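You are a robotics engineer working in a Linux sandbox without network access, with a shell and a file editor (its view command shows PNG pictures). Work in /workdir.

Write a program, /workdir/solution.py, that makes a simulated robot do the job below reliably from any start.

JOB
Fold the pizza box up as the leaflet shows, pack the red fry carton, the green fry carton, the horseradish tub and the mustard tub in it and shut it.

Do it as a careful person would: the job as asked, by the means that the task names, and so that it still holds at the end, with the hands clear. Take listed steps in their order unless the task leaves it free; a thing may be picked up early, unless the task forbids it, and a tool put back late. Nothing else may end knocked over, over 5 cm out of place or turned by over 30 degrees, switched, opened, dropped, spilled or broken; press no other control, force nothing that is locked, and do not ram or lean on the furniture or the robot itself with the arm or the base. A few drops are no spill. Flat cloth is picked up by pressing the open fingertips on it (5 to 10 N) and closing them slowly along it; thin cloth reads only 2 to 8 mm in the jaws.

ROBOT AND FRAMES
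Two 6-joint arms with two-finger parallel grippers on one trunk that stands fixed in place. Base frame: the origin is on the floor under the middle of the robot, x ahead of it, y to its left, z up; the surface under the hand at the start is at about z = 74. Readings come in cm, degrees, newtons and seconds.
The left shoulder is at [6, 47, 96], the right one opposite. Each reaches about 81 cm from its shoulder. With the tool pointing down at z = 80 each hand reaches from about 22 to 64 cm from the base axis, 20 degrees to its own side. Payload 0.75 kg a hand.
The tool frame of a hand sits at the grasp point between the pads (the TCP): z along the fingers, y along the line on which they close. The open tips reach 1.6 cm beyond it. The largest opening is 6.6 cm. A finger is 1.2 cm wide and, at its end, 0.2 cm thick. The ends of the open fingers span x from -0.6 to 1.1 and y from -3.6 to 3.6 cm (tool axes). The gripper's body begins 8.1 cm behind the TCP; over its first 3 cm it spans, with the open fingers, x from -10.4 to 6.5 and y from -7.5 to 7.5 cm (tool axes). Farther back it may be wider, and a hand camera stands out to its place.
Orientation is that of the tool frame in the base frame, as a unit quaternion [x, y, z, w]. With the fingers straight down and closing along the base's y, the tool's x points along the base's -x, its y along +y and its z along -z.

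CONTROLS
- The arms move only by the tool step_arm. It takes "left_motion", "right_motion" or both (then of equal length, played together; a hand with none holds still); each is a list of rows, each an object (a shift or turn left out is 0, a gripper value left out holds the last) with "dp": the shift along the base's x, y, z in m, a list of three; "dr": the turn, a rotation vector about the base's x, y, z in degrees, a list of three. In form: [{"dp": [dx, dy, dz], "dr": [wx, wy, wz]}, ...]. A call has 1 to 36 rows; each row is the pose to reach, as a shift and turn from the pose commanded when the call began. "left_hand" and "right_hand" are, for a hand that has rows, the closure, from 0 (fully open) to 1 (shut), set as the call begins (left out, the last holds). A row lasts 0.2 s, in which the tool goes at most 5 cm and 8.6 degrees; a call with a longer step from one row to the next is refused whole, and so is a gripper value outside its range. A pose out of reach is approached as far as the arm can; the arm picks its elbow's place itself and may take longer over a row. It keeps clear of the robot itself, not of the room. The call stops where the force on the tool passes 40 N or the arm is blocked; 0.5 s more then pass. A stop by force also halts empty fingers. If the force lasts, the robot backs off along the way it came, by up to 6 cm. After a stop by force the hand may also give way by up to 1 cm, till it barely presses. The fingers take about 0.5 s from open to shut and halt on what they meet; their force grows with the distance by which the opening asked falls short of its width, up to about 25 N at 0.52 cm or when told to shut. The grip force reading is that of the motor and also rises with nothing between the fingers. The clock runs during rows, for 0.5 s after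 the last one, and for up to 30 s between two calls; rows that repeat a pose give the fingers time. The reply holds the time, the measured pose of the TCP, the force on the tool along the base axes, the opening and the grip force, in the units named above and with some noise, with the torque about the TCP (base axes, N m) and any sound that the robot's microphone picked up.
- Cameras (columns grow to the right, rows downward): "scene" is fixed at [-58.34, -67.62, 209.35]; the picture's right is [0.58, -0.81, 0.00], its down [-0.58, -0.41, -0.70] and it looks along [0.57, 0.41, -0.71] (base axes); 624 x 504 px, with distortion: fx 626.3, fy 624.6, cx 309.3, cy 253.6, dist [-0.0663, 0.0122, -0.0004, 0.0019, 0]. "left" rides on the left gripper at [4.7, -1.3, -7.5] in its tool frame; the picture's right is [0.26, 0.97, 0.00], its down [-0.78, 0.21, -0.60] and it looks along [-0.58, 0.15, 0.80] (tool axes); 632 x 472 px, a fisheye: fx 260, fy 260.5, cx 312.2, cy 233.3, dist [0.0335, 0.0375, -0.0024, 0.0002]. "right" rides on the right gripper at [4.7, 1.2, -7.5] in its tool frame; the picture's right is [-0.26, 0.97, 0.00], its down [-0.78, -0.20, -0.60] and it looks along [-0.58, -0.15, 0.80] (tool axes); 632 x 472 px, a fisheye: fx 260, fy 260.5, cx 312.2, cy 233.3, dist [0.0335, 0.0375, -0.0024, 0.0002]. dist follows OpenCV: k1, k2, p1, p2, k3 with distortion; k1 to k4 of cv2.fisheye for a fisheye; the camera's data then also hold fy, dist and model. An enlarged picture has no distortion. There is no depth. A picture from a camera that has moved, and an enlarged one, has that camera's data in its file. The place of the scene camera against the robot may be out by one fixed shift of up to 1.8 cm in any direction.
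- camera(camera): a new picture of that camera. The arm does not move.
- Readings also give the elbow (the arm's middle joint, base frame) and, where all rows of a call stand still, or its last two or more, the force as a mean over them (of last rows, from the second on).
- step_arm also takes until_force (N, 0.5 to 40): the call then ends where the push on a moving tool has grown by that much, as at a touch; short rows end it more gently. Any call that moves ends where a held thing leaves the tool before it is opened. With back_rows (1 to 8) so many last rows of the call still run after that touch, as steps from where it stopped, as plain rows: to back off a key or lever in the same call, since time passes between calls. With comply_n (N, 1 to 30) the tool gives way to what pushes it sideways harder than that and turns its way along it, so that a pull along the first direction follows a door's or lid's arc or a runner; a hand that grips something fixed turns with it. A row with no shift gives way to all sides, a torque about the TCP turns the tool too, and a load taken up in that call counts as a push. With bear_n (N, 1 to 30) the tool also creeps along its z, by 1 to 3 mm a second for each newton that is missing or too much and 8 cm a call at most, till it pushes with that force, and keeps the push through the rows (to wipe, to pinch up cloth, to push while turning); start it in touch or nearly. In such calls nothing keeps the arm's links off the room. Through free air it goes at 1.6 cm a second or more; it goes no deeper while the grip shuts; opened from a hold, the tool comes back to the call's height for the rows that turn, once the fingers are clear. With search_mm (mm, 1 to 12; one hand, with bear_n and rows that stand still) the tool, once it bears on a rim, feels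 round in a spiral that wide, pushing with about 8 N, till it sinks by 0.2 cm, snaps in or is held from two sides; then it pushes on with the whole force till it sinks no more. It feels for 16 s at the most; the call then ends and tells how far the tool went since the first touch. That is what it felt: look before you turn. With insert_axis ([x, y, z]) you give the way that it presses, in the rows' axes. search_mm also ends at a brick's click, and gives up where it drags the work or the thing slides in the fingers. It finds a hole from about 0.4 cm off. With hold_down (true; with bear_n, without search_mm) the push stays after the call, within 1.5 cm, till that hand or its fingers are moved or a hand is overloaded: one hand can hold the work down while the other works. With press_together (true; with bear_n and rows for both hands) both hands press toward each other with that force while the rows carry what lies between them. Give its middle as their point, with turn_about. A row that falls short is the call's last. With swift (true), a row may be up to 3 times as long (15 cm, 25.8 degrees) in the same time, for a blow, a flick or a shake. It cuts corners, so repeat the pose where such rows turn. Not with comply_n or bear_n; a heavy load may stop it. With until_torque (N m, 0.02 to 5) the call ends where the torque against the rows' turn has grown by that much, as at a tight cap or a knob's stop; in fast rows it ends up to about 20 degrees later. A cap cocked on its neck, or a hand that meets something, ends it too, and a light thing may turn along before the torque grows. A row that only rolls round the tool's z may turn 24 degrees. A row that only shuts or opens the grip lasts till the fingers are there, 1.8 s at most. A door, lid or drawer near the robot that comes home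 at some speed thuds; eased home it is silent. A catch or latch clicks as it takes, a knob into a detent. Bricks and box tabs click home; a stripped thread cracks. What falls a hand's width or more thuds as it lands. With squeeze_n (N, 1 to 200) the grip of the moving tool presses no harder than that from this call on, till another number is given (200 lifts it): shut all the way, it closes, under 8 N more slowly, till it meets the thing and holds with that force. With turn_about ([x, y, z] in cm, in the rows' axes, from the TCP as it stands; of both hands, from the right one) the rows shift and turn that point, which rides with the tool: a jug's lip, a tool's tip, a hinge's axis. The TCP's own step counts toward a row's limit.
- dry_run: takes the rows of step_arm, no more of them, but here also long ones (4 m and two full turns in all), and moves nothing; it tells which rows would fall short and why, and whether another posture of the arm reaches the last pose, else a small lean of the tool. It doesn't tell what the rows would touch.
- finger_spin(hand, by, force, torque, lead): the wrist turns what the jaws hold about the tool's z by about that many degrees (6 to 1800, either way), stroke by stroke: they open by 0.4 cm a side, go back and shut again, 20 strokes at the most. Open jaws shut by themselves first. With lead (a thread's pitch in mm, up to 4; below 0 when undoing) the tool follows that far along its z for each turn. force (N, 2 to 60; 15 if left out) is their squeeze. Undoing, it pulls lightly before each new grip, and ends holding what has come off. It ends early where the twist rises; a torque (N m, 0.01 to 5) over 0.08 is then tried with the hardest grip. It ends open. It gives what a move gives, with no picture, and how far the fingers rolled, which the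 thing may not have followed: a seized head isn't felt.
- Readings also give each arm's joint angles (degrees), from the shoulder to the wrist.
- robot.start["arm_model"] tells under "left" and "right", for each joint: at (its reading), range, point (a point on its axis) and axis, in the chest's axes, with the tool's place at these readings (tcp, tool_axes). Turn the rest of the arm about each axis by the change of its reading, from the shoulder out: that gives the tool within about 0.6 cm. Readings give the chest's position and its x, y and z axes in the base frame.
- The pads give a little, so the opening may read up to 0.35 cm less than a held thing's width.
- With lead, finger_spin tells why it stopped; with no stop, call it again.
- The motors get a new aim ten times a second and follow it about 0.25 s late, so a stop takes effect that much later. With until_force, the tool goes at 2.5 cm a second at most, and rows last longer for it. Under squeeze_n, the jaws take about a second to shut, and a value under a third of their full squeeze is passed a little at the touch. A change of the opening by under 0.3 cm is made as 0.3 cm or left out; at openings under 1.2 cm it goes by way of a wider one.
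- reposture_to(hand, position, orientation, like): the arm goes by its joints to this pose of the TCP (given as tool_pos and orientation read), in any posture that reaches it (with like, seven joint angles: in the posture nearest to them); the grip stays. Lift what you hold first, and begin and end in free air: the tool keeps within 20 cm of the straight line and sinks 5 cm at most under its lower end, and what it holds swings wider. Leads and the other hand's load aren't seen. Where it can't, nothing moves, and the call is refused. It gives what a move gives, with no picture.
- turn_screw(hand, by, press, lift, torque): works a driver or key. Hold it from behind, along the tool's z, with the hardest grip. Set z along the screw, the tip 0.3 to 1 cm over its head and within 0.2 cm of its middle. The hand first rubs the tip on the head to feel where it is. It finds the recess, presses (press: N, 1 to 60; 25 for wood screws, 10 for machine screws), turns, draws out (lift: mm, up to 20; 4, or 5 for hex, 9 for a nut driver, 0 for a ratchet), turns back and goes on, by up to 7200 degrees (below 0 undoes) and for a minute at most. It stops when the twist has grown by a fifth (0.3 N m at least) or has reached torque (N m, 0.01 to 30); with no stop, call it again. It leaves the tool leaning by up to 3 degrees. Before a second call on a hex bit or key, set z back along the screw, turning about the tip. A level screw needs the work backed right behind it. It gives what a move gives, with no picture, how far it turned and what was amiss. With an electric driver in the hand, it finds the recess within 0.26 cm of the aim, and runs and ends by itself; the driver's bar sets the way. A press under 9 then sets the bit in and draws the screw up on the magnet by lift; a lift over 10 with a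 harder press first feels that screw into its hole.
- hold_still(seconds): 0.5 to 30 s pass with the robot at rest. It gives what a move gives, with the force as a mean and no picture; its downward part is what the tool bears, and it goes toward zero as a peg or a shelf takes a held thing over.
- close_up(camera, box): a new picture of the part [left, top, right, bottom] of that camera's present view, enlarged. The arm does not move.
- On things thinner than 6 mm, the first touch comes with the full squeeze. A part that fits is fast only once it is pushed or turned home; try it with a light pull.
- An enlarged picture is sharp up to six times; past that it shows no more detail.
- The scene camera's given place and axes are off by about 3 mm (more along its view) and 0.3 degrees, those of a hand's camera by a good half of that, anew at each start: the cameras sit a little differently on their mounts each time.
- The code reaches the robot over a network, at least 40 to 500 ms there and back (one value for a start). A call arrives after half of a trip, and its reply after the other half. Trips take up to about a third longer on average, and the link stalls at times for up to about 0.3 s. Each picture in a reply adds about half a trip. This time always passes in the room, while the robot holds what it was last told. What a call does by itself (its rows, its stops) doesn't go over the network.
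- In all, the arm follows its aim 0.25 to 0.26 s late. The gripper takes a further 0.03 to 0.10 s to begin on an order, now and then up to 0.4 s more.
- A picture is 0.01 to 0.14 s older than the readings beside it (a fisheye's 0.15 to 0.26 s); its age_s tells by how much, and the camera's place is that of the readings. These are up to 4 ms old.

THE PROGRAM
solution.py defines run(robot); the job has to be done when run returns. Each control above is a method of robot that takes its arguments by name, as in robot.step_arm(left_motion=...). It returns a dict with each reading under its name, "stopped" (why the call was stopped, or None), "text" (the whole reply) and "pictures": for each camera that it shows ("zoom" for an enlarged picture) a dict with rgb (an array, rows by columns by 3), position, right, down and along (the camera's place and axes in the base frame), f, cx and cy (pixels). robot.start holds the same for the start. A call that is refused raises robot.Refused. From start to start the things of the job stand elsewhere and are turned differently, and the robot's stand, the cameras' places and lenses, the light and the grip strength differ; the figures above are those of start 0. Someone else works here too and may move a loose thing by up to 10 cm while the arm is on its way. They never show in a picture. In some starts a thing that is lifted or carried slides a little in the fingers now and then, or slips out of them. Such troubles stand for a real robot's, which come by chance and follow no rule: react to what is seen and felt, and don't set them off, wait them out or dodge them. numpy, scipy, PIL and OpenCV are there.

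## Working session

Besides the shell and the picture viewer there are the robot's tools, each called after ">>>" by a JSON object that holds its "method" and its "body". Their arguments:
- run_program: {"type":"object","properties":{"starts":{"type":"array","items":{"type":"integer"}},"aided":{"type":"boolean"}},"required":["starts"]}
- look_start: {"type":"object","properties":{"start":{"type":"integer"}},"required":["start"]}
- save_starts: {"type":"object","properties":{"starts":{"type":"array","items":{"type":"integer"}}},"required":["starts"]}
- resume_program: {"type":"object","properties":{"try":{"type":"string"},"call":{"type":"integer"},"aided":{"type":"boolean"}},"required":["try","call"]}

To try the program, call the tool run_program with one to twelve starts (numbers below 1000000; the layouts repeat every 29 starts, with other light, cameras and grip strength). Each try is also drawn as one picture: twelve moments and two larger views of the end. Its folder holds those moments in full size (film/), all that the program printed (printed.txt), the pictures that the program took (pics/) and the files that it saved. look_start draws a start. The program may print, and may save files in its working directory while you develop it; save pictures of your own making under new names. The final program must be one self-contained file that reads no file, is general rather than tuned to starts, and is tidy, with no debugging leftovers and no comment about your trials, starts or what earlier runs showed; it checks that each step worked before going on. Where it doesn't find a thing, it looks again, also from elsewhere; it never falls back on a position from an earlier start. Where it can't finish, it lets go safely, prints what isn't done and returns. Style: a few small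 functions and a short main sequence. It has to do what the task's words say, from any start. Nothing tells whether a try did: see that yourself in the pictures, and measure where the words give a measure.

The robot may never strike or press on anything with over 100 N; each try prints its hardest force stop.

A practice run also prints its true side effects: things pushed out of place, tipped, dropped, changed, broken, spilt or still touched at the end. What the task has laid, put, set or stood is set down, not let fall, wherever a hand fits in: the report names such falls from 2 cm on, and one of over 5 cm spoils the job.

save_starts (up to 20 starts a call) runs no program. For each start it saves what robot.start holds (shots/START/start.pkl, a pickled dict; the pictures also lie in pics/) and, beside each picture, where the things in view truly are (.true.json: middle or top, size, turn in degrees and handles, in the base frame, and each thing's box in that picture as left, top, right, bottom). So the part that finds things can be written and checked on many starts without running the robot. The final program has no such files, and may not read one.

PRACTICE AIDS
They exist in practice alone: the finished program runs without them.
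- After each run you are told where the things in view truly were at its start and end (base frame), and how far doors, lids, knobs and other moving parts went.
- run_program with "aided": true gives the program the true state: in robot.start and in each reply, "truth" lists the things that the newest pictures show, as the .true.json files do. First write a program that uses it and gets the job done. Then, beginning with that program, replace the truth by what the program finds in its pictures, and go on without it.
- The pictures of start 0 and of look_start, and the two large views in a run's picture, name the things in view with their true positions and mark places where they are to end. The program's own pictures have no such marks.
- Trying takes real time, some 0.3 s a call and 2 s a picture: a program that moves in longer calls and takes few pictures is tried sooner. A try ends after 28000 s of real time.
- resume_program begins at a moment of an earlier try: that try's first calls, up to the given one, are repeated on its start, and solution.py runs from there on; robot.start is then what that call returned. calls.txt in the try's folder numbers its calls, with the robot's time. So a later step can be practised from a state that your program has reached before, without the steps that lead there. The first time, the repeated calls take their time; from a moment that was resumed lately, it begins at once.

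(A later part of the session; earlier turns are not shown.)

```bash
cd /workdir/s && cat c_box.py d_cam.py e_move.py f_fold.py
```

```text
# ---------------------------------------------------------------- the box
# Its frame: the middle of the floor, y towards the lid, the front at -y; a side s is +1 or -1 along x.

def both(half):
    return half + [(-x, y) for x, y in half[::-1]]


CARD, WALL = 0.28, 5.32
PANELS = {  # name: (parent, a point of the crease, the way from the crease into the panel, outline lying flat)
    'floor': (None, None, None, both([(9.15, -9.65), (9.15, 9.65)])),
    'front': ('floor', (0, -9.65), -Y, both([(9.25, -9.65), (9.25, -14.96)])),
    'top': ('front', (0, -14.96), -Y, both([(9.1, -14.96), (8.92, -15.64)])),
    'inner': ('top', (0, -15.64), -Y, both([(8.9, -15.64), (8.6, -20.85)])),
    'back': ('floor', (0, 9.65), Y, both([(9.15, 9.65), (9.15, 14.96)])),
    'lid': ('back', (0, 14.96), Y, both([(8.8, 14.96), (8.8, 33.26)])),
    'flap': ('lid', (0, 33.26), Y, both([(8.24, 33.26), (7.06, 37.77)]))}
for _s in (1, -1):
    PANELS['side', _s] = ('floor', (9.15 * _s, 0), X * _s, [(x * _s, y) for x, y in [(9.15, -9.4), (14.47, -9.4), (14.47, 9.4), (9.15, 9.4)]])
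    PANELS['wing', _s] = ('lid', (8.7 * _s, 24), X * _s, [(x * _s, y) for x, y in [
        (8.7, 15.35), (10.05, 16.1), (11.25, 17.15), (12.27, 18.65), (13.22, 20.55), (13.22, 30.88), (8.7, 32.66)]])
    for _name, _e in (('front ear', -1), ('back ear', 1)):
        PANELS[_name, _s] = (('side', _s), (9.15 * _s, 9.32 * _e), Y * _e, [(x * _s, y * _e) for x, y in [
            (9.5, 9.32), (14.28, 9.32), (14.28, 13.3), (13.3, 15.35), (9.5, 15.35)]])


def filled(outline, step=1.0):
    """Points that cover a flat outline."""
    outline = np.array(outline, np.float32)
    grid = product(*[np.linspace(lo, hi, int((hi - lo) / step) + 2) for lo, hi in zip(outline.min(0), outline.max(0))])
    return np.array([(x, y, CARD / 2) for x, y in grid if cv2.pointPolygonTest(outline, (float(x), float(y)), True) > -0.3])


SHEETS = {name: filled(panel[3]) for name, panel in PANELS.items()}


class Box:
    """Where the box stands and how far each crease is folded."""

    def __init__(self, place, angles=()):
        self.place = np.array(place, float)
        self.angles = {**dict.fromkeys(PANELS, 0.0), **dict(angles)}

    def bent(self, angles):
        return Box(self.place, {**self.angles, **angles})

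    def frame(self, name='floor'):
        """Carries a panel from its place on the flat blank to where it is now."""
        if name == 'floor':
            return pose((*self.place[:2], TABLE), turn(Z * self.place[2]))
        return self.crease(name) @ pose(axes=turn(-Y * self.angles[name])) @ inv(flat_crease(name))

    def crease(self, name, along=0.0):
        return self.frame(PANELS[name][0]) @ flat_crease(name) @ pose(Y * along)

    def points(self, skip=()):
        return np.concatenate([carry(self.frame(name), sheet) for name, sheet in SHEETS.items() if name not in skip])


def flat_crease(name):
    _, point, out, _ = PANELS[name]
    return pose((*point, CARD / 2), np.array([out, np.cross(Z, out), Z]).T)


# ---------------------------------------------------------------- pictures

def camera_pose(picture):
    return pose(picture['position'], Rotation.from_matrix(np.array([picture['right'], picture['down'], picture['along']]).T).as_matrix())


def project(picture, eye, points):
    """The pixels of points, seen from the camera pose eye."""
    x, y, z = np.moveaxis(carry(inv(eye), points), -1, 0)
    k = picture.get('dist')
    if picture.get('model') == 'fisheye':
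        r = np.hypot(x, y) + 1e-9
        angle = np.arctan2(r, z)
        scale = angle * np.polyval([*k[::-1], 1], angle ** 2) / r
        u, v = x * scale, y * scale
    else:
        u, v = x / np.maximum(z, 1e-3), y / np.maximum(z, 1e-3)
        if k is not None:
            r2 = u * u + v * v
            scale = np.polyval([k[4], k[1], k[0], 1], r2)
            u, v = u * scale + 2 * k[2] * u * v + k[3] * (r2 + 2 * u * u), v * scale + k[2] * (r2 + 2 * v * v) + 2 * k[3] * u * v
    return np.stack([picture['cx'] + picture['f'] * u, picture['cy'] + picture.get('fy', picture['f']) * v], -1)


# ---------------------------------------------------------------- choosing postures and getting there

PLATFORM = np.array([(17.5, y, z) for y in range(-56, 57, 3) for z in (79, 83)] + [(8, 0, z) for z in range(84, 140, 3)], float)


def room(rig, arm, q, things, width=None, first=0, alone=False):
    """The least distance of the arm's spheres, from the given one on, to table, things and the other arm."""
    own = arm.spheres(q, width)
    part = own[first:]
    least = min((part[:, 2] - part[:, 3]).min() - TABLE, (cdist(part[:, :3], np.r_[things, PLATFORM]) - part[:, 3:]).min())
    if alone:
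        return least
    other = rig.other(arm).spheres()
    return min(least, (cdist(own[:, :3], other[:, :3]) - own[:, 3:] - other[:, 3]).min() - 1)


def trial(arm, poses):
    """The joint readings at a row of poses, or None where the arm cannot follow it with ease."""
    readings = [arm.solve(poses[0], margin=5)]
    for A, B in zip(poses, poses[1:]):
        q, d = readings[-1], gap(A, B)
        n = 1 + int(np.linalg.norm(d[3:]) / 9)
        for k in range(1, n + 1):
            if q is not None:
                last, q = q, arm.solve(nudge(A, d * k / n), q, 5)
                if q is not None and np.abs(q - last).max() > 45:
                    return None
        readings.append(q)
    return None if readings[-1] is None else np.array(readings)


def choose(rig, arms, options, poses, things, cost=lambda *option: 0, alone=False):
    """The arm and option whose poses are in reach, with room around the hand, and at the least cost."""
    found = []
    for arm, option in product(arms, options):
        readings = trial(arm, poses(*option))
        if readings is not None:
            stretch = max(0, 50 - readings[:, 2].min()) / 10 + max(0, 25 - np.abs(readings[:, 4]).min()) / 5 \
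                + max(0, np.abs(readings[:, 5]).max() - 145) / 8
            found.append((cost(*option) + stretch + np.abs(readings[0] - arm.goal).max() / 200, arm, option, readings))
    best = None
    for price, arm, option, readings in sorted(found, key=lambda entry: entry[0]):
        if best is None or price < best[0]:
            least = min(room(rig, arm, q, things, OPEN, FINGERS, alone) for q in readings)
            price += 3 * max(0, 2 - least)
            if least > 0 and (best is None or price < best[0]):
                best = price, arm, option
    if best is None:
        raise Failed('no posture reaches the work')
    return best[1:]


def joint_path(arm, stops):
    path = []
    for a, b in zip(stops, stops[1:]):
        marks = [arm.tool(a + (b - a) * share) for share in np.linspace(0, 1, 7)]
        steps = np.array([gap(A, B) for A, B in zip(marks, marks[1:])])
        n = int(np.ceil(6 * max(np.linalg.norm(steps[:, :3], axis=1).max() / 3.5, np.linalg.norm(steps[:, 3:], axis=1).max() / 7.2, 0.01)))
        path += [a + (b - a) * k / n for k in range(1, n + 1)]
    return path


def travel(rig, arm, T, things, grip=None, exact=True):
    """Goes through free air to T, lifting or drawing in on the way as far as is needed."""
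    if arm.adrift:
        rig.resume(arm)
    here, there = arm.tool(arm.goal), arm.solve(T)
    if there is None:
        raise Failed(f'the {arm.name} arm cannot reach {T[:3, 3].round()}')
    width = max(arm.width, grip or 0)
    wanted = min(2.5, room(rig, arm, arm.goal, things, width), room(rig, arm, there, things, width)) - 0.3
    best = None
    for up, over, inward in sorted(product((0, 4, 9, 16), (0, 4, 9, 16), (0, 10, 20)), key=sum):
        stops = [arm.solve(shifted(A, Z * lift + inward * unit((arm.shoulder - A[:3, 3]) * (1, 1, 0))), near)
                 for A, lift, near in ((here, up, arm.goal), (T, over, there))]
        if all(q is not None for q in stops):
            path = joint_path(arm, [arm.goal, *stops, there])
            least = min(room(rig, arm, q, things, width) for q in path)
            if best is None or least > best[0]:
                best = least, path
            if least > wanted:
                break
    if best is None or best[0] < min(0, wanted):
        raise Failed(f'the {arm.name} arm has no free way')
    if not rig.play({arm: [(q, np.zeros(3)) for q in best[1]]}, {} if grip is None else {arm: grip}):
        raise Failed(f'the {arm.name} arm was stopped on its way')
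    if exact:
        rig.settle(arm, T)


# ---------------------------------------------------------------- folding

FLIPS = (1, -1)


def astride(H, tip, elevation, offset, flip, tilt=0):
    """A hand across the crease H that comes from the given elevation; offset > 0 means its outer finger's tip."""
    return H @ hand(tip, -arc(1, elevation, np.tan(np.radians(tilt))), flip * arc(1, elevation - 90), flip * offset)


def endwise(H, radius, angle, end, flip):
    """A hand that points along the crease H from the given end, with the panel at this angle between its fingers."""
    return H @ hand(arc(radius, angle), -end * Y, flip * arc(1, angle + 90))


def around(rig, box):
    return np.r_[box.points(), clutter(rig)]


def hold(rig, arm, box, spots, away, press=15):
    """Presses the floor down with the shut fingers, the hand as far towards away (box axes) as can be."""
    B = box.frame()
    things = around(rig, box.bent({('side', s): 90 for s in FLIPS}))

    def at(spot, bearing, lean, flip, height=0.4):
        back = turn(Z * bearing) @ X
        return B @ hand(np.array([*spot, height]), -Z - np.tan(np.radians(lean)) * back, flip * np.cross(Z, back))

    def cost(spot, bearing, lean, flip):
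        T = inv(B) @ at(spot, bearing, lean, flip)
        return lean / 15 - (carry(T, PALM[:, :3]) @ away - PALM[:, 3]).min() / 2

    options = product(spots, range(0, 360, 15), (15, 25, 35, 45, 55), FLIPS)
    _, option = choose(rig, [arm], list(options), lambda *o: [at(*o), at(*o, 7)], things, cost, alone=True)
    print('hold', option)
    travel(rig, arm, at(*option, 2.5), around(rig, box), grip=OPEN)
    rig.move(arm, [at(*option, 0.9), (at(*option), -Z * press)], speed=1)


def lift_off(rig, arm, height=8):
    T = arm.tool()
    rig.move(arm, [shifted(T, 0.3 * Z), shifted(T, height * Z)])


def loaded(H, push):
    return H[:3, :3] @ np.asarray(push, float)


def prise(rig, arm, at, H, length):
    """Lifts a flat panel by its edge with one fingertip, which slides up to it on the table; at(tip) is the hand's pose."""
    table = np.array([length, 0, -CARD / 2])
    rig.move(arm, [(at(table + 0.7 * X), -3 * Z)], speed=0.7)
    rig.move(arm, [(at(table), loaded(H, (-3, 0, -3))), (at(table), loaded(H, (-5, 0, -2)))], speed=0.4, rest=1)
    tell(rig, 'edge', tip(arm, H, 3.3), tip(arm, H, -3.3))
    rising = [(at(arc(length, a) - CARD / 2 * Z), loaded(H, arc(1 + a / 30, a + 90) - arc(5, a))) for a in (0, 2, 4, 6, 9, 12, *range(16, 53, 4))]
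    rig.move(arm, rising, rest=6)
    tell(rig, 'prised')
    rig.move(arm, [at(arc(length + (52 - a) / 50, a)) for a in (44, 36, 28, 20)])


def raise_side(rig, arm, s):
    name = 'side', s
    box = observe(rig)
    H = box.crease(name)

    def at(along, flip, tilt, tip):
        return astride(H, tip + along * Y, np.interp(tip[2], (0, 3), (85, 90)), OPEN / 2, flip, tilt)

    start = np.array([WALL + 0.7, 0, 1.5])
    _, option = choose(rig, [arm], list(product((-3 * s, -5 * s, -7 * s), FLIPS, range(-25, 26, 5))),
                       lambda *o: [at(*o, tip) for tip in (start + Z, start - 1.5 * Z, arc(5, 90), arc(5, 150))], around(rig, box),
                       lambda along, flip, tilt: abs(tilt) / 5 + abs(along) / 2)
    print('side', option)

    def pushing(angle):
        tip = arc(WALL, angle) - (0.06, 0, 0.9) if angle < 90 else arc(4.5, angle) + arc(CARD / 2, angle - 90)
        across = 1 + 0.03 * angle
        inward = 1 + across * np.tan(np.radians(60 - angle)) if angle < 60 else 0
        return at(*option, tip), loaded(H, arc(across, angle + 90) - arc(inward, angle))

    travel(rig, arm, at(*option, start), around(rig, box), grip=OPEN)
    prise(rig, arm, lambda tip: at(*option, tip), H, WALL)
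    rig.move(arm, [at(*option, arc(WALL, 24) + (0.7, 0, -1))])
    tell(rig, 'beside')
    rig.move(arm, [pushing(angle) for angle in np.linspace(24, 144, 20)], speed=1, rest=14)
    tell(rig, 'top')
    rig.move(arm, [at(*option, arc(4.6, angle)) for angle in np.linspace(135, 70, 5)] + [at(*option, np.array([1.8, 0, 7]))], speed=1.5)
    tell(rig, 'side up')


def raise_front(rig, arm):
    box = observe(rig)
    H, C, start = box.crease('front'), box.crease('inner'), 24

    def under(front, fold):
        """The point of the inner wall's outer face that the finger pushes on, and the push."""
        C = inv(H) @ box.bent({'front': front, 'top': fold / 2, 'inner': fold / 2}).crease('inner')
        return carry(C, arc(3.7, fold / 2) + arc(CARD / 2, fold / 2 - 90)), loaded(H, arc(1 + fold / 50, front + fold + 90))

    way = [(np.array([11.6, 0, 0.6]), 0 * Z, 65), (np.array([9.9, 0, 0.6]), 0 * Z, 58)]
    way += [(*under(front, start), max(58, front + start - 25)) for front in np.linspace(20, 90, 8)]
    way += [(*under(90, fold), 90) for fold in np.linspace(start, 135, 10)[1:]]

    def poses(along, flip, tilt):
        return [astride(H, tip + along * Y, elevation, OPEN / 2, flip, tilt) for tip, _, elevation in [((11.8, 0, 1.5), 0, 85)] + way]

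    _, (along, flip, tilt) = choose(rig, [arm], list(product((0, -3, 3), FLIPS, range(-20, 21, 10))), lambda *o: poses(*o)[::2],
                                    around(rig, box), lambda along, flip, tilt: abs(along) / 2 + abs(tilt) / 10)
    print('sweep', along, flip, tilt)
    first, *path = poses(along, flip, tilt)
    travel(rig, arm, first, around(rig, box), grip=OPEN)
    prise(rig, arm, lambda tip: astride(C, tip + (along * Y - 0.3 * X) + 0 * Z, 85, OPEN / 2, flip, tilt), C, 5.5)
    tell(rig, 'loose')
    steps = [(T, push) for T, (_, push, _) in zip(path, way)]
    for part in (steps[:2], steps[2:6], steps[6:10], steps[10:15], steps[15:]):
        rig.move(arm, part, speed=1.2, rest=2)
        tell(rig, 'sweep')
    rig.note(rig.robot.hold_still(seconds=3))
    rig.move(arm, path[:12:-1] + [shifted(path[13], 4 * Z)], speed=1.5)
    tell(rig, 'front up')


def roll_front(rig, arm):
    box = observe(rig)
    H = box.crease('front')

    def jaws(along, flip, fold, back=0.0):
        """One fingertip on the upright front wall, the other on the inner wall folded this far."""
        bent = box.bent({'front': 90, 'top': fold / 2, 'inner': fold / 2})
        upper = carry(inv(H) @ bent.crease('inner'), arc(3.5, fold / 2) + arc(CARD / 2, fold / 2 - 90))
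        lower = np.array([CARD / 2, 0, np.interp(fold, (60, 180), (3.0, 2.0))])
        elevation = np.degrees(np.arctan2(lower[0] - upper[0], upper[2] - lower[2]))
        return astride(H, (upper + lower) / 2 + (back, along, 0), elevation, 0, flip), np.linalg.norm(upper - lower)

    folds = (60, 85, 105, 125, 145, 165, 180)
    _, option = choose(rig, [arm], list(product((0, -3, 3), FLIPS)),
                       lambda *o: [jaws(*o, 60, 9)[0]] + [jaws(*o, fold)[0] for fold in folds], around(rig, box), lambda along, flip: abs(along) / 4)
    T, width = jaws(*option, 60, 9)
    travel(rig, arm, T, around(rig, box), grip=width)
    for fold in folds:
        T, width = jaws(*option, fold)
        rig.move(arm, [T], speed=1.5, grip=width, squeeze_n=200)
        tell(rig, 'fold', fold, arm.width, round(width, 2))
    rig.move(arm, [T], grip=0, rest=8)
    tell(rig, 'squeezed', arm.width, rig.robot.last['text'][-300:])
    rig.move(arm, [T, T, T, shifted(T, 6 * Z)], grip=4)
    tell(rig, 'rolled')


def fold_ear(rig, arm, name):
    box = observe(rig)
    upright = box.bent({PANELS[name][0]: 90})
    end = np.sign(upright.crease(name)[2, 1])
    H = upright.crease(name, 3.2 * end)
    _, (flip,) = choose(rig, [arm], [(1,), (-1,)], lambda flip: [endwise(H, 3.4, a, end, flip) for a in (0, 50, 100, 150)], around(rig, box))
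    now = box.crease(name, 3.2 * end)
    over = endwise(H, 3.4, 0, end, flip)
    over = shifted(over, now[:3, 3] - H[:3, 3])
    travel(rig, arm, shifted(over, 3 * Z), around(rig, box), grip=3)
    rig.move(arm, [over])
    rig.move(arm, [endwise(H, 3.4, 0, end, flip)], grip=0, squeeze_n=10, rest=5)
    tell(rig, 'ear pinched', arm.width)
    rig.move(arm, [endwise(H, 3.4, a, end, flip) for a in np.linspace(0, 155, 23)[1:]], spin=7.5, rest=12)
    tell(rig, 'ear top', arm.width)
    rig.move(arm, [endwise(H, 3.4, a, end, flip) for a in np.linspace(155, 90, 10)[1:]], spin=7.5)
    T = endwise(H, 3.4, 90, end, flip)
    rig.move(arm, [T, T, T, shifted(T, 4 * Z)], grip=2.5)
    tell(rig, 'ear in')
```

```bash
cd /workdir/s && cat dev.py x1.py x2.py fake.py lib.py mk.sh
```

```text
import pickle, os, time
np.set_printoptions(precision=2,suppress=True,linewidth=200)
NAMES={'front':'front wall','top':'wall top','inner':'inner wall','back':'back wall','lid':'lid','flap':'lid flap'}
for _s,_w in ((1,'right'),(-1,'left')):
    NAMES['side',_s]=_w+' side'; NAMES['wing',_s]=_w+' lid wing'; NAMES['front ear',_s]=_w+' front ear'; NAMES['back ear',_s]=_w+' back ear'
SHORT={k:(k if isinstance(k,str) else {'side':'S','wing':'W','front ear':'FE','back ear':'BE'}[k[0]]+'+-'[k[1]<0]) for k in NAMES}
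class Spy:
    def __init__(s,robot,truth=None):
        s.r=robot; s.start=robot.start; s.Refused=robot.Refused; s.truth=truth or {}; s.n=0; s.see(robot.start)
    def see(s,r):
        for t in r.get('truth',[]): s.truth[t['name'].replace('pizza box ','')]=t
        if 'clock' in r: s.clock=r['clock']; s.last=r
        if r.get('stopped'): print('STOP',r['stopped'][:110])
        for k in ('sound','sounds'):
            if r.get(k): print('SOUND',r[k])
        return r
    def __getattr__(s,k):
        def f(**kw):
            s.n+=1; return s.see(getattr(s.r,k)(**kw))
        return f
def truebox(rig):
    t=rig.robot.truth; b=t['pizza box']
    return Box((*b['centre'][:2],b['yaw']),{k:t[v]['now'] for k,v in NAMES.items() if v in t})
def tell(rig,tag,*more):
    b=rig.robot.truth['pizza box']; a=truebox(rig).angles
    print(f"[{rig.robot.n} {rig.robot.clock:.0f}s]",tag,*more,'|',*b['centre'],b['yaw'],b['tilt'] or '',*[f"{SHORT[k]}={v:.0f}" for k,v in a.items() if abs(v)>1.5])
def tip(arm,H,off=0): return carry(inv(H),carry(arm.tool(),(0.27,off,1.6)))
def key(robot):
    return '%.0f_%.0f'%tuple(10*np.array(robot.start['pictures']['scene']['position'][:2]))
def save(rig,name,extra=None):
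    pickle.dump([[dict(a.__dict__) for a in rig.arms],rig.robot.truth,extra],open(f'/workdir/s/st/{name}_{rig.key}.pkl','wb')); print('saved',name,rig.key,'at call',rig.robot.n)
def load(robot,name,k):
    S=pickle.load(open(f'/workdir/s/st/{name}_{k}.pkl','rb')); rig=Rig.__new__(Rig); rig.robot=Spy(robot,S[1]); rig.key=k
    rig.arms=[Arm.__new__(Arm),Arm.__new__(Arm)]
    for a,d in zip(rig.arms,S[0]): a.__dict__.update(d)
    rig.extra=S[2]
    if 'left_tool_pos' in robot.start: rig.note(robot.start)
    return rig
def begin(robot):
    rig=Rig(Spy(robot)); rig.key='%.0f_%.0f'%tuple(rig.robot.truth['pizza box']['centre'][:2]); return rig
def snap(rig,c=(0,0,3),r=17):
    if not hasattr(rig,'scene'): rig.scene=rig.look('scene')
    P=carry(truebox(rig).frame(),c); uv=project(rig.scene,camera_pose(rig.scene),P); s=rig.scene['f']*r/np.linalg.norm(P-rig.scene['position'])
    return rig.robot.close_up(camera='scene',box=[int(max(0,uv[0]-s*1.24)),int(max(0,uv[1]-s)),int(min(623,uv[0]+s*1.24)),int(min(503,uv[1]+s))])['pictures']['zoom']
def clutter(rig):
    P=[np.zeros((0,3))]
    for k,t in rig.robot.truth.items():
        if 'carton' in k or 'tub' in k:
            w,l,h=t['size']; P.append(carry(pose(t['centre'],turn(Z*t['yaw'])),[(x,y,h/2) for x in np.linspace(-w/2,w/2,4) for y in np.linspace(-l/2,l/2,7)]))
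    return np.concatenate(P)
_old={}
exec(open('/workdir/my/cam.py').read()+open('/workdir/my/flat.py').read(),_old)
PRIOR = np.array([1, 1, 1, 3, 3, 4, .7, .7, .5, .15, .15, .15, .17, .17, .17])
def dev_calib(rig):
    B=truebox(rig).frame(); views={a:[] for a in rig.arms}
    def rep(a,pic=None):
        pic=rig.look(a.name) if pic is None else pic
        C=inv(B)@a.eye(); R,t,n,rms=_old['fit'](pic,C[:3,:3],C[:3,3],reach=(30,20,12,7,4,3))
        if n<50: print('bad view',n); return
        views[a].append((a.q.copy(),B@pose(t,R))); m=inv(a.mount)
        res=lambda e: np.concatenate([gap(a.eye(q,e)@m,C@m)/[.06,.06,.06,.15,.15,.15] for q,C in views[a]]+[e/PRIOR])
        a.error=least_squares(res,a.error,loss='soft_l1',f_scale=2).x
    for a in rig.arms: rep(a,rig.robot.start['pictures'][a.name])
    x=min(B[0,3]-6,38); DOWN=np.diag([-1.,1,-1]); L,R=rig.arms; y=carry(B,(0,8,0))[1]
    for (pl,rl),(pr,rr) in zip([((x,y+19,86),(0,0,-60)),((x+2,y+19,84),(-30,0,0)),((x+6,y+17,85),(0,0,-130))],[((x,y-15,86),(0,0,70)),((x,y-11,84),(30,0,0)),((x+3,y-15,85),(0,0,130))]):
        rig.play({L:L.plan([pose(pl,turn(rl)@DOWN)]),R:R.plan([pose(pr,turn(rr)@DOWN)])},rest=1)
        for a in rig.arms: rep(a)
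    for a in rig.arms: a.learn(); print(a.name,a.error)
def observe(rig,*a,**k): return truebox(rig)
_note=Rig.note
def _logged(rig,reply):
    _note(rig,reply)
    if isinstance(rig.robot,Spy):
        with open('log.txt','a') as f: print(rig.robot.n,reply.get('clock'),*[f"{a.name[0]} {a.tool()[:3,3]} e{gap(a.tool(a.goal),a.tool()).round(1)} F{a.force.round()} w{a.width} |" for a in rig.arms],reply.get('stopped') or '',file=f)
    return reply
Rig.note=_logged
def run(robot):
    rig=begin(robot); L,R=rig.arms
    dev_calib(rig); save(rig,'c')
    hold(rig,R,observe(rig),[(0,4),(0,5),(0,6)],Y); tell(rig,'held')
    for s in (1,-1): raise_side(rig,L,s)
    save(rig,'s')
    for s in (1,-1): fold_ear(rig,L,('front ear',s))
    save(rig,'e')
    raise_front(rig,L)
    save(rig,'f'); snap(rig)
    roll_front(rig,L)
    save(rig,'r'); snap(rig)
def run(robot):
    rig=begin(robot); L,R=rig.arms
    dev_calib(rig)
    hold(rig,R,observe(rig),[(0,6)],Y,press=15); log=open('res.txt','w')
    for (S,P),var,(name,along) in product(((9,15),(12,20),(15,24),(12,15),(9,20)),'HP',((('side',-1),6),(('side',1),-4))):
        flip,ln,A=1,WALL,4
        box=observe(rig); H=box.crease(name,along)
        for tilt in (0,5,-5,10,-10,15,-15,20,-20):
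            inner=lambda e,w,z=CARD/2: astride(H,np.array([-0.68,0,z]),e,-w/2,flip,tilt)
            outer=lambda e,x,z=-CARD/2: astride(H,np.array([x,0,z]),e,3.0,flip,tilt)
            Q=trial(L,[outer(85.5,6,2),outer(85.5,6),inner(105,6)])
            if Q is not None and min(room(rig,L,q,around(rig,box),OPEN,FINGERS) for q in Q)>0: break
        else: print('no reach',file=log); continue
        F=lambda a,up: H[:3,:3]@(-a,0,up)
        def tp():
            b=truebox(rig); o=tip(L,b.frame(name)@flat_crease(name),flip*L.width/2); i=tip(L,b.crease(name),-flip*L.width/2)
            return f"[{b.angles[name]:.0f}d o{o[0]-ln:.2f},{o[2]:.2f} i{i[0]:.2f},{i[2]:.2f} Fz{L.force[2]:.0f}]"
        out=[]
        try:
            if var=='H':
                travel(rig,L,outer(85.5,ln+0.6,1.5),around(rig,box),grip=6.0)
                rig.move(L,[(outer(85.5,ln+0.6),F(0,-3))],speed=0.7)
                rig.move(L,[(outer(85.5,ln),F(3,-3)),(outer(85.5,ln),F(A,-3)),(inner(88,6.0),F(A,-P))],speed=0.4); lv=88
            else:
                lv=88.5; travel(rig,L,inner(lv,OPEN,2),around(rig,box),grip=OPEN)
                rig.move(L,[inner(lv,OPEN,0.5),(inner(lv,OPEN),F(0,-P))],speed=1)
            out.append(tp())
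            rig.move(L,[(inner(lv,5.85),F(A,-P))],grip=4.6,squeeze_n=S,rest=6); out.append(tp()); w=L.width
            for ks in ((1,2,4,6),(9,12,14)):
                if rig.move(L,[(inner(lv+k,w),F(A,-P)) for k in ks]): out.append(tp())
                else: out.append('STOP'); break
            print(SHORT[name],var,S,P,'t',tilt,*out,file=log,flush=True)
            T=L.tool(); rig.move(L,[T,T,shifted(T,2*Z)],grip=OPEN)
        except Failed as x: print(x,file=log)
        if R.adrift: lift_off(rig,R); hold(rig,R,observe(rig),[(0,6)],Y)
    lift_off(rig,R)
"""Offline stand-in: perfect arm, box that does what is expected."""
import pickle,json,glob,sys
exec(open('/workdir/solution.py').read())
class Fake:
    class Refused(Exception): pass
    def __init__(s,n):
        s.start=pickle.load(open(f'/workdir/shots/{n}/start.pkl','rb')); T={}
        for f in glob.glob(f'/workdir/shots/{n}/pics/*.true.json'):
            for t in json.load(open(f))['things']: T[t['name']]=t
        s.start['truth']=list(T.values()); s.clock=0; s.rig=None
    def reply(s):
        r={'stopped':None,'text':'','clock':s.clock}
        for a in s.rig.arms:
            q=np.zeros(7); q[JOINTS]=a.goal; r[a.name+'_joint angles']=q; r[a.name+'_wrist_force']=[0,0,0]; r[a.name+'_finger_gap']=a.width
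        return r
    def step_arm(s,**k):
        for a in s.rig.arms:
            if a.name+'_hand' in k: a.width=5.9 if k.get('squeeze_n')==9 else OPEN*(1-k[a.name+'_hand'])
            rows=k.get(a.name+'_motion'); P,R=np.zeros(3),np.eye(3)
            for r in rows or []:
                d=np.linalg.norm(np.array(r['dp'])-P)*100; w=np.degrees(np.linalg.norm(Rotation.from_matrix(turn(r['dr'])@R.T).as_rotvec()))
                if d>5 or w>8.6: print('ROW TOO LONG',d,w)
                P,R=np.array(r['dp']),turn(r['dr'])
            if rows: n=len(rows)
        s.clock+=0.2*n+0.8; return s.reply()
    def hold_still(s,seconds): s.clock+=seconds; return s.reply()
_begin=begin
def begin(robot):
    rig=_begin(robot); robot.rig=rig; return rig
def dev_calib(rig): pass
def snap(*a,**k): pass
def save(*a,**k): pass
def tell(*a): pass
Rig.note=_note
for n in sys.argv[1:]:
    t=time.time(); f=Fake(n)
    try: run(f); print(n,'ok',round(f.clock),'cpu',round(time.time()-t,1))
    except Failed as e:
        import traceback; print(n,'FAILED',e,[(x.name,x.lineno) for x in traceback.extract_tb(e.__traceback__)][2:],[a.goal.round() for a in f.rig.arms])
import pickle,time,json,glob
for f in ('a_geo','b_arm','c_box','d_cam','e_move'): exec(open(f'/workdir/s/{f}.py').read())
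np.set_printoptions(precision=2,suppress=True,linewidth=200)
def start(n): return pickle.load(open(f'/workdir/shots/{n}/start.pkl','rb'))
def things(n):
    T={}
    for f in glob.glob(f'/workdir/shots/{n}/pics/*.true.json'):
        for t in json.load(open(f))['things']: T[t['name']]=t
    return T
#!/bin/bash
cd /workdir/s; cat a_geo.py b_arm.py c_box.py d_cam.py e_move.py f_fold.py dev.py "$@" > ../solution.py; python3 -m pyflakes ../solution.py 2>/dev/null | head; python3 -m py_compile ../solution.py
```

```bash
cd /workdir && ls; ls my runs | head -100; cat shots/5/pics/*scene*.true.json | head -c 6000
```

```text
__pycache__
mk.sh
my
pics
runs
s
shots
solution.py
start0
my:
a.png
arm.py
arm0.py
body.py
cam.py
e1.py
e10.py
e2.py
e3.py
e4.py
e5.py
e6.py
e7.py
e8.py
e9.py
f.py
fitdata.pkl
flat.py
geo.py
handpics.pkl
lib.py
m0.png
m1.png
mont.py
rect.py
rect_raw.png
state_a5.pkl
state_b5.pkl
state_c5.pkl
state_w5.pkl
t1.py
t10.py
t11.py
t12.py
t2.py
t3.py
t4.py
t5.py
t6.py
t7.py
t8.py
t9.py
x.py

runs:
003_start4
004_start4
005_start5
006_start4
007_start15
008_start4
009_start4
009_start7
010_start1
011_start5
012_start5
013_start5
014_start5
015_start5
016_start5
017_start5
018_start5
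019_start5
020_start5
021_start5
022_start5
023_start5
024_start5
025_start5
026_start5
027_start5
028_start5
029_start5
030_start1
030_start4
030_start5
030_start7
031_start24
031_start5
031_start7
032_start24
032_start5
032_start9
033_start5
033_start7
033_start9
034_start24
034_start5
034_start7
035_start24
035_start5
035_start7
036_start24
036_start5
037_start5
037_start7
038_start7
039_start5
039_start7
{"time_s": 0.0, "things": [{"name": "pizza box", "centre": [41.1, 10.1, 74.1], "size": [18.3, 19.3, 0.3], "yaw": -168.0, "tilt": 0, "foot_top_z": [74.0, 74.3], "box": [265, 266, 375, 343]}, {"name": "red fry carton", "centre": [51.9, -34.3, 75.2], "size": [5.4, 11.8, 2.4], "yaw": -29.0, "tilt": 0, "foot_top_z": [74.0, 76.4], "box": [314, 170, 360, 198]}, {"name": "pizza box inside", "top": [41.2, 9.9, 74.3], "size": [15.6, 15.6], "yaw": -168.0}, {"name": "green fry carton", "centre": [68.0, -22.2, 75.2], "size": [5.4, 11.8, 2.4], "yaw": 116.0, "tilt": 0, "foot_top_z": [74.0, 76.4], "box": [236, 184, 284, 205]}, {"name": "horseradish tub", "centre": [34.0, 35.9, 75.3], "size": [5.1, 5.1, 2.7], "yaw": -116.0, "tilt": 0, "foot_top_z": [74.0, 76.7], "box": [298, 398, 335, 437]}, {"name": "mustard tub", "centre": [47.6, 41.4, 75.3], "size": [5.1, 5.1, 2.7], "yaw": 103.0, "tilt": 0, "foot_top_z": [74.0, 76.7], "box": [191, 401, 229, 440]}, {"name": "pizza box front wall", "centre": [38.6, 22.1, 74.1], "moves": "turns", "axis": [0.98, 0.2, 0.0], "pivot": [39.2, 19.5, 74.1], "now": -0.0, "shut_open": [90.0, 0.0], "box": [258, 333, 373, 367]}, {"name": "pizza box wall top", "centre": [38.0, 25.1, 74.1], "moves": "turns", "axis": [0.98, 0.2, 0.0], "pivot": [38.1, 24.7, 74.1], "now": -0.0, "shut_open": [90.0, 0.0], "box": [260, 355, 370, 369]}, {"name": "pizza box inner wall",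 "centre": [37.4, 27.9, 74.1], "handles": [[37.0, 29.7, 74.1]], "moves": "turns", "axis": [0.98, 0.2, 0.0], "pivot": [37.9, 25.4, 74.1], "now": -0.0, "shut_open": [90.0, 0.0], "box": [255, 359, 370, 395]}, {"name": "pizza box left front ear", "centre": [50.2, 24.5, 74.1], "handles": [[48.7, 26.5, 74.1]], "moves": "turns", "axis": [0.98, 0.2, 0.0], "pivot": [50.9, 21.6, 74.1], "now": -0.0, "shut_open": [90.0, 0.0], "box": [230, 328, 264, 358]}, {"name": "pizza box right front ear", "centre": [27.1, 19.6, 74.1], "handles": [[27.0, 21.9, 74.1]], "moves": "turns", "axis": [0.98, 0.2, 0.0], "pivot": [27.6, 16.8, 74.1], "now": -0.0, "shut_open": [90.0, 0.0], "box": [373, 341, 404, 371]}, {"name": "pizza box right back ear", "centre": [32.1, -4.3, 74.1], "handles": [[33.0, -6.5, 74.1]], "moves": "turns", "axis": [-0.98, -0.2, 0.0], "pivot": [31.4, -1.5, 74.1], "now": 0.0, "shut_open": [90.0, 0.0], "box": [377, 257, 401, 276]}, {"name": "pizza box left side", "centre": [52.7, 12.5, 74.1], "moves": "turns", "axis": [0.2, -0.98, 0.0], "pivot": [50.1, 11.9, 74.1], "now": 0.0, "shut_open": [90.0, 0.0], "box": [235, 265, 284, 332]}, {"name": "pizza box right lid wing", "centre": [35.6, -16.1, 74.1], "handles": [[34.3, -17.6, 74.1]], "moves": "turns", "axis": [-0.2, 0.98, 0.0], "pivot": [37.6, -15.3, 74.1], "now": 0.0, "shut_open": [90.0, 0.0], "box": [374, 215, 395, 257]}, {"name": "pizza box right side", "centre": [29.6, 7.6, 74.1], "moves": "turns", "axis": [-0.2, 0.98, 0.0], "pivot": [32.2, 8.2, 74.1], "now": 0.0, "shut_open": [90.0, 0.0], "box": [373, 275, 405, 345]}, {"name": "pizza box back wall", "centre": [43.7, -2.0, 74.1], "moves": "turns", "axis": [-0.98, -0.2, 0.0], "pivot": [43.1, 0.6, 74.1], "now": -0.0, "shut_open": [90.0, 0.0], "box": [284, 251, 375, 274]}]}
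```

View /workdir/start0/pics/000_scene.png

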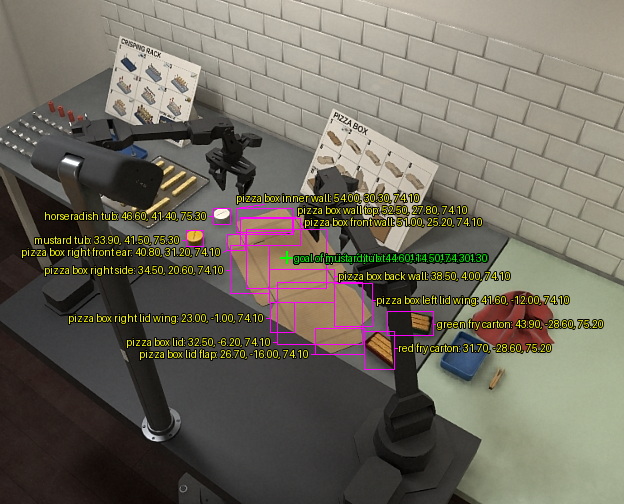

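```bash
cd /workdir && ls pics runs/003_start4/pics runs/004_start4/pics 2>/dev/null | head -60; ls s/st; cat my/mont.py; cat my/flat.py; cat my/cam.py
```

```text
pics:

runs/003_start4/pics:
000_left.json
000_left.png
000_right.json
000_right.png
000_scene.json
000_scene.png
001_zoom.json
001_zoom.png
002_zoom.json
002_zoom.png
003_zoom.json
003_zoom.png
004_zoom.json
004_zoom.png
005_zoom.json
005_zoom.png
006_zoom.json
006_zoom.png

runs/004_start4/pics:
000_left.json
000_left.png
000_right.json
000_right.png
000_scene.json
000_scene.png
002_left.json
002_left.png
005_zoom.json
005_zoom.png
008_zoom.json
008_zoom.png
010_zoom.json
010_zoom.png
013_zoom.json
013_zoom.png
014_right.json
014_right.png
015_zoom.json
015_zoom.png
c_39_9.pkl
c_41_10.pkl
c_42_9.pkl
c_43_8.pkl
e_41_10.pkl
e_42_9.pkl
e_43_8.pkl
f_41_10.pkl
f_42_9.pkl
r_41_10.pkl
r_42_9.pkl
s_41_10.pkl
s_42_9.pkl
s_43_8.pkl
import sys, glob
from PIL import Image, ImageDraw
def mont(fs,out,cols=3,scale=1.0):
    ims=[Image.open(f).convert('RGB') for f in fs]
    W=int(max(i.width for i in ims)*scale);H=int(max(i.height for i in ims)*scale)
    rows=(len(ims)+cols-1)//cols
    m=Image.new('RGB',(W*min(cols,len(ims)),H*rows))
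    for j,(im,f) in enumerate(zip(ims,fs)):
        im=im.resize((int(im.width*scale),int(im.height*scale)),Image.LANCZOS)
        ImageDraw.Draw(im).text((3,3),f.split('/')[-1],fill=(255,255,0))
        m.paste(im,((j%cols)*W,(j//cols)*H))
    m.save(out)
if __name__=='__main__':
    cols=int(sys.argv[1]);scale=float(sys.argv[2])
    mont(sys.argv[3:],'/workdir/my/a.png',cols,scale)
import numpy as np, cv2
from scipy.spatial.transform import Rotation as Rot
from scipy.optimize import least_squares
from scipy.ndimage import map_coordinates
HALF = np.array([(0,-20.79),(3.25,-20.79),(3.45,-21.08),(6.5,-21.08),(6.7,-20.79),(8.6,-20.79),(8.92,-15.2),(9.25,-15.15),(9.25,-9.65),
  (9.5,-9.5),(9.5,-15.35),(13.3,-15.35),(14.28,-13.3),(14.28,-9.4),(14.47,-9.4),(14.47,9.4),(14.28,9.4),(14.28,13.3),(13.3,15.35),(9.5,15.35),(9.5,9.5),
  (9.15,9.5),(9.15,15.05),(8.8,15.05),(8.87,15.42),(10.05,16.1),(11.25,17.15),(12.27,18.65),(13.22,20.55),(13.22,30.88),(8.8,32.62),(8.8,33.37),(8.24,33.37),(7.06,37.77),(0,37.77)])
SLOT = np.array([(3.2,-9.2),(6.85,-9.2),(6.85,-8.75),(3.2,-8.75),(3.2,-9.2)])
def samples(step=0.7, half=HALF):
    P,N,I=[],[],[]
    for s in (1,-1):
        for k,(a,b) in enumerate(zip(half[:-1],half[1:])):
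            L=np.linalg.norm(b-a)
            if L<0.9 or k in (7,9,19,21): continue
            n=max(1,int(L/step)); d=(b-a)/L
            for u in (np.arange(n)+.5)/n:
                P.append([*((a+(b-a)*u)*[s,1]),0.28]); N.append([d[1]*s,-d[0],0]); I.append((k,u,s))
    return np.array(P),np.array(N),np.array(I)
def tan_score(rgb):
    f=cv2.GaussianBlur(rgb.astype(np.float32),(0,0),0.7)
    return f[...,0]-f[...,2]+0.25*f[...,1], f
def fit(pic, R, t, reach=(25,14,8,4,3), half=HALF, info=None):
    """R,t: camera pose in box frame"""
    P,N,I=samples(half=half)
    S,f=tan_score(pic['rgb']); H,W=S.shape
    lum=f.max(-1)
    for w in reach:
        uv=project(pic,P,(R,t)); n=project(pic,P+N*0.05,(R,t))-uv
        T=np.cross([0,0,1],N); tt=project(pic,P+T*0.05,(R,t))-uv; tt/=np.linalg.norm(tt,axis=1)[:,None]
        n=n-tt*(n*tt).sum(1)[:,None]; n/=np.linalg.norm(n,axis=1)[:,None]
        o=np.arange(-w-2,w+2.01,0.5)
        L=uv[:,None]+n[:,None]*o[None,:,None]
        s=map_coordinates(S,[L[...,1],L[...,0]],order=1,mode='nearest')
        lu=map_coordinates(lum,[L[...,1],L[...,0]],order=1,mode='nearest')
        g=s[:,:-4]-s[:,4:]
        ref=np.percentile(S,97)
        far=np.minimum(np.arange(g.shape[1])+12,len(o)-1)
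        g=g*(lu[:,far]>0.22*np.percentile(lum,90)) if w>4 else g
        k=g.argmax(1); k=np.clip(k,1,g.shape[1]-2); ar=np.arange(len(k))
        a,b,c=g[ar,k-1],g[ar,k],g[ar,k+1]
        off=o[2:-2][k]+0.5*np.clip(0.5*(a-c)/np.minimum(a-2*b+c,-1e-6),-1,1)
        out=uv+n*(off[:,None]+6)
        ok=(b>0.2*ref)&(uv[:,0]>3)&(uv[:,0]<W-4)&(uv[:,1]>3)&(uv[:,1]<H-4)&(map_coordinates(lum,[out[:,1],out[:,0]],order=1)>0.22*np.percentile(lum,90))
        tg=uv+n*off[:,None]
        def res(x): return ((project(pic,P[ok],(Rot.from_rotvec(x[:3]).as_matrix()@R,t+x[3:]))-tg[ok])*n[ok]).sum(1)
        if ok.sum()<10: return R,t,0,9
        x=least_squares(lambda x:np.r_[res(x),x[:3]*3,x[3:]*0.3],np.zeros(6),loss='cauchy',f_scale=max(0.4,w/6)).x
        r=res(x); R=Rot.from_rotvec(x[:3]).as_matrix()@R; t=t+x[3:]
    good=np.abs(r)<1
    if info is not None: info.update(I=I[ok][good],tg=tg[ok][good],n=n[ok][good],r=r[good])
    return R,t,int(good.sum()),float(np.sqrt(np.mean(r[good]**2)))
def Rz(deg): return Rot.from_euler('z',deg,degrees=True).as_matrix()
import numpy as np, cv2
def project(pic, P, pose=None):
    """Pixels of the points P (base frame) in a picture."""
    R, t = pose if pose is not None else (np.array([pic['right'], pic['down'], pic['along']]).T, np.array(pic['position']))
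    c = (np.asarray(P, float) - t) @ R
    x, y, z = c[..., 0], c[..., 1], c[..., 2]
    k = pic.get('dist')
    if pic.get('model') == 'fisheye':
        r = np.hypot(x, y) + 1e-9
        th = np.arctan2(r, z); t2 = th * th
        s = th * (1 + t2 * (k[0] + t2 * (k[1] + t2 * (k[2] + t2 * k[3])))) / r
        u, v = x * s, y * s
    else:
        z = np.maximum(z, 1e-3)
        u, v = x / z, y / z
        if k is not None:
            r2 = u * u + v * v
            s = 1 + r2 * (k[0] + r2 * (k[1] + r2 * k[4]))
            u, v = (u * s + 2 * k[2] * u * v + k[3] * (r2 + 2 * u * u), v * s + k[2] * (r2 + 2 * v * v) + 2 * k[3] * u * v)
    return np.stack([pic['cx'] + pic['f'] * u, pic['cy'] + pic.get('fy', pic['f']) * v], -1)
```

```bash
cd /workdir && python3 my/mont.py 3 1 runs/003_start4/pics/00[1-6]_zoom.png
```

```text
(no output)
```

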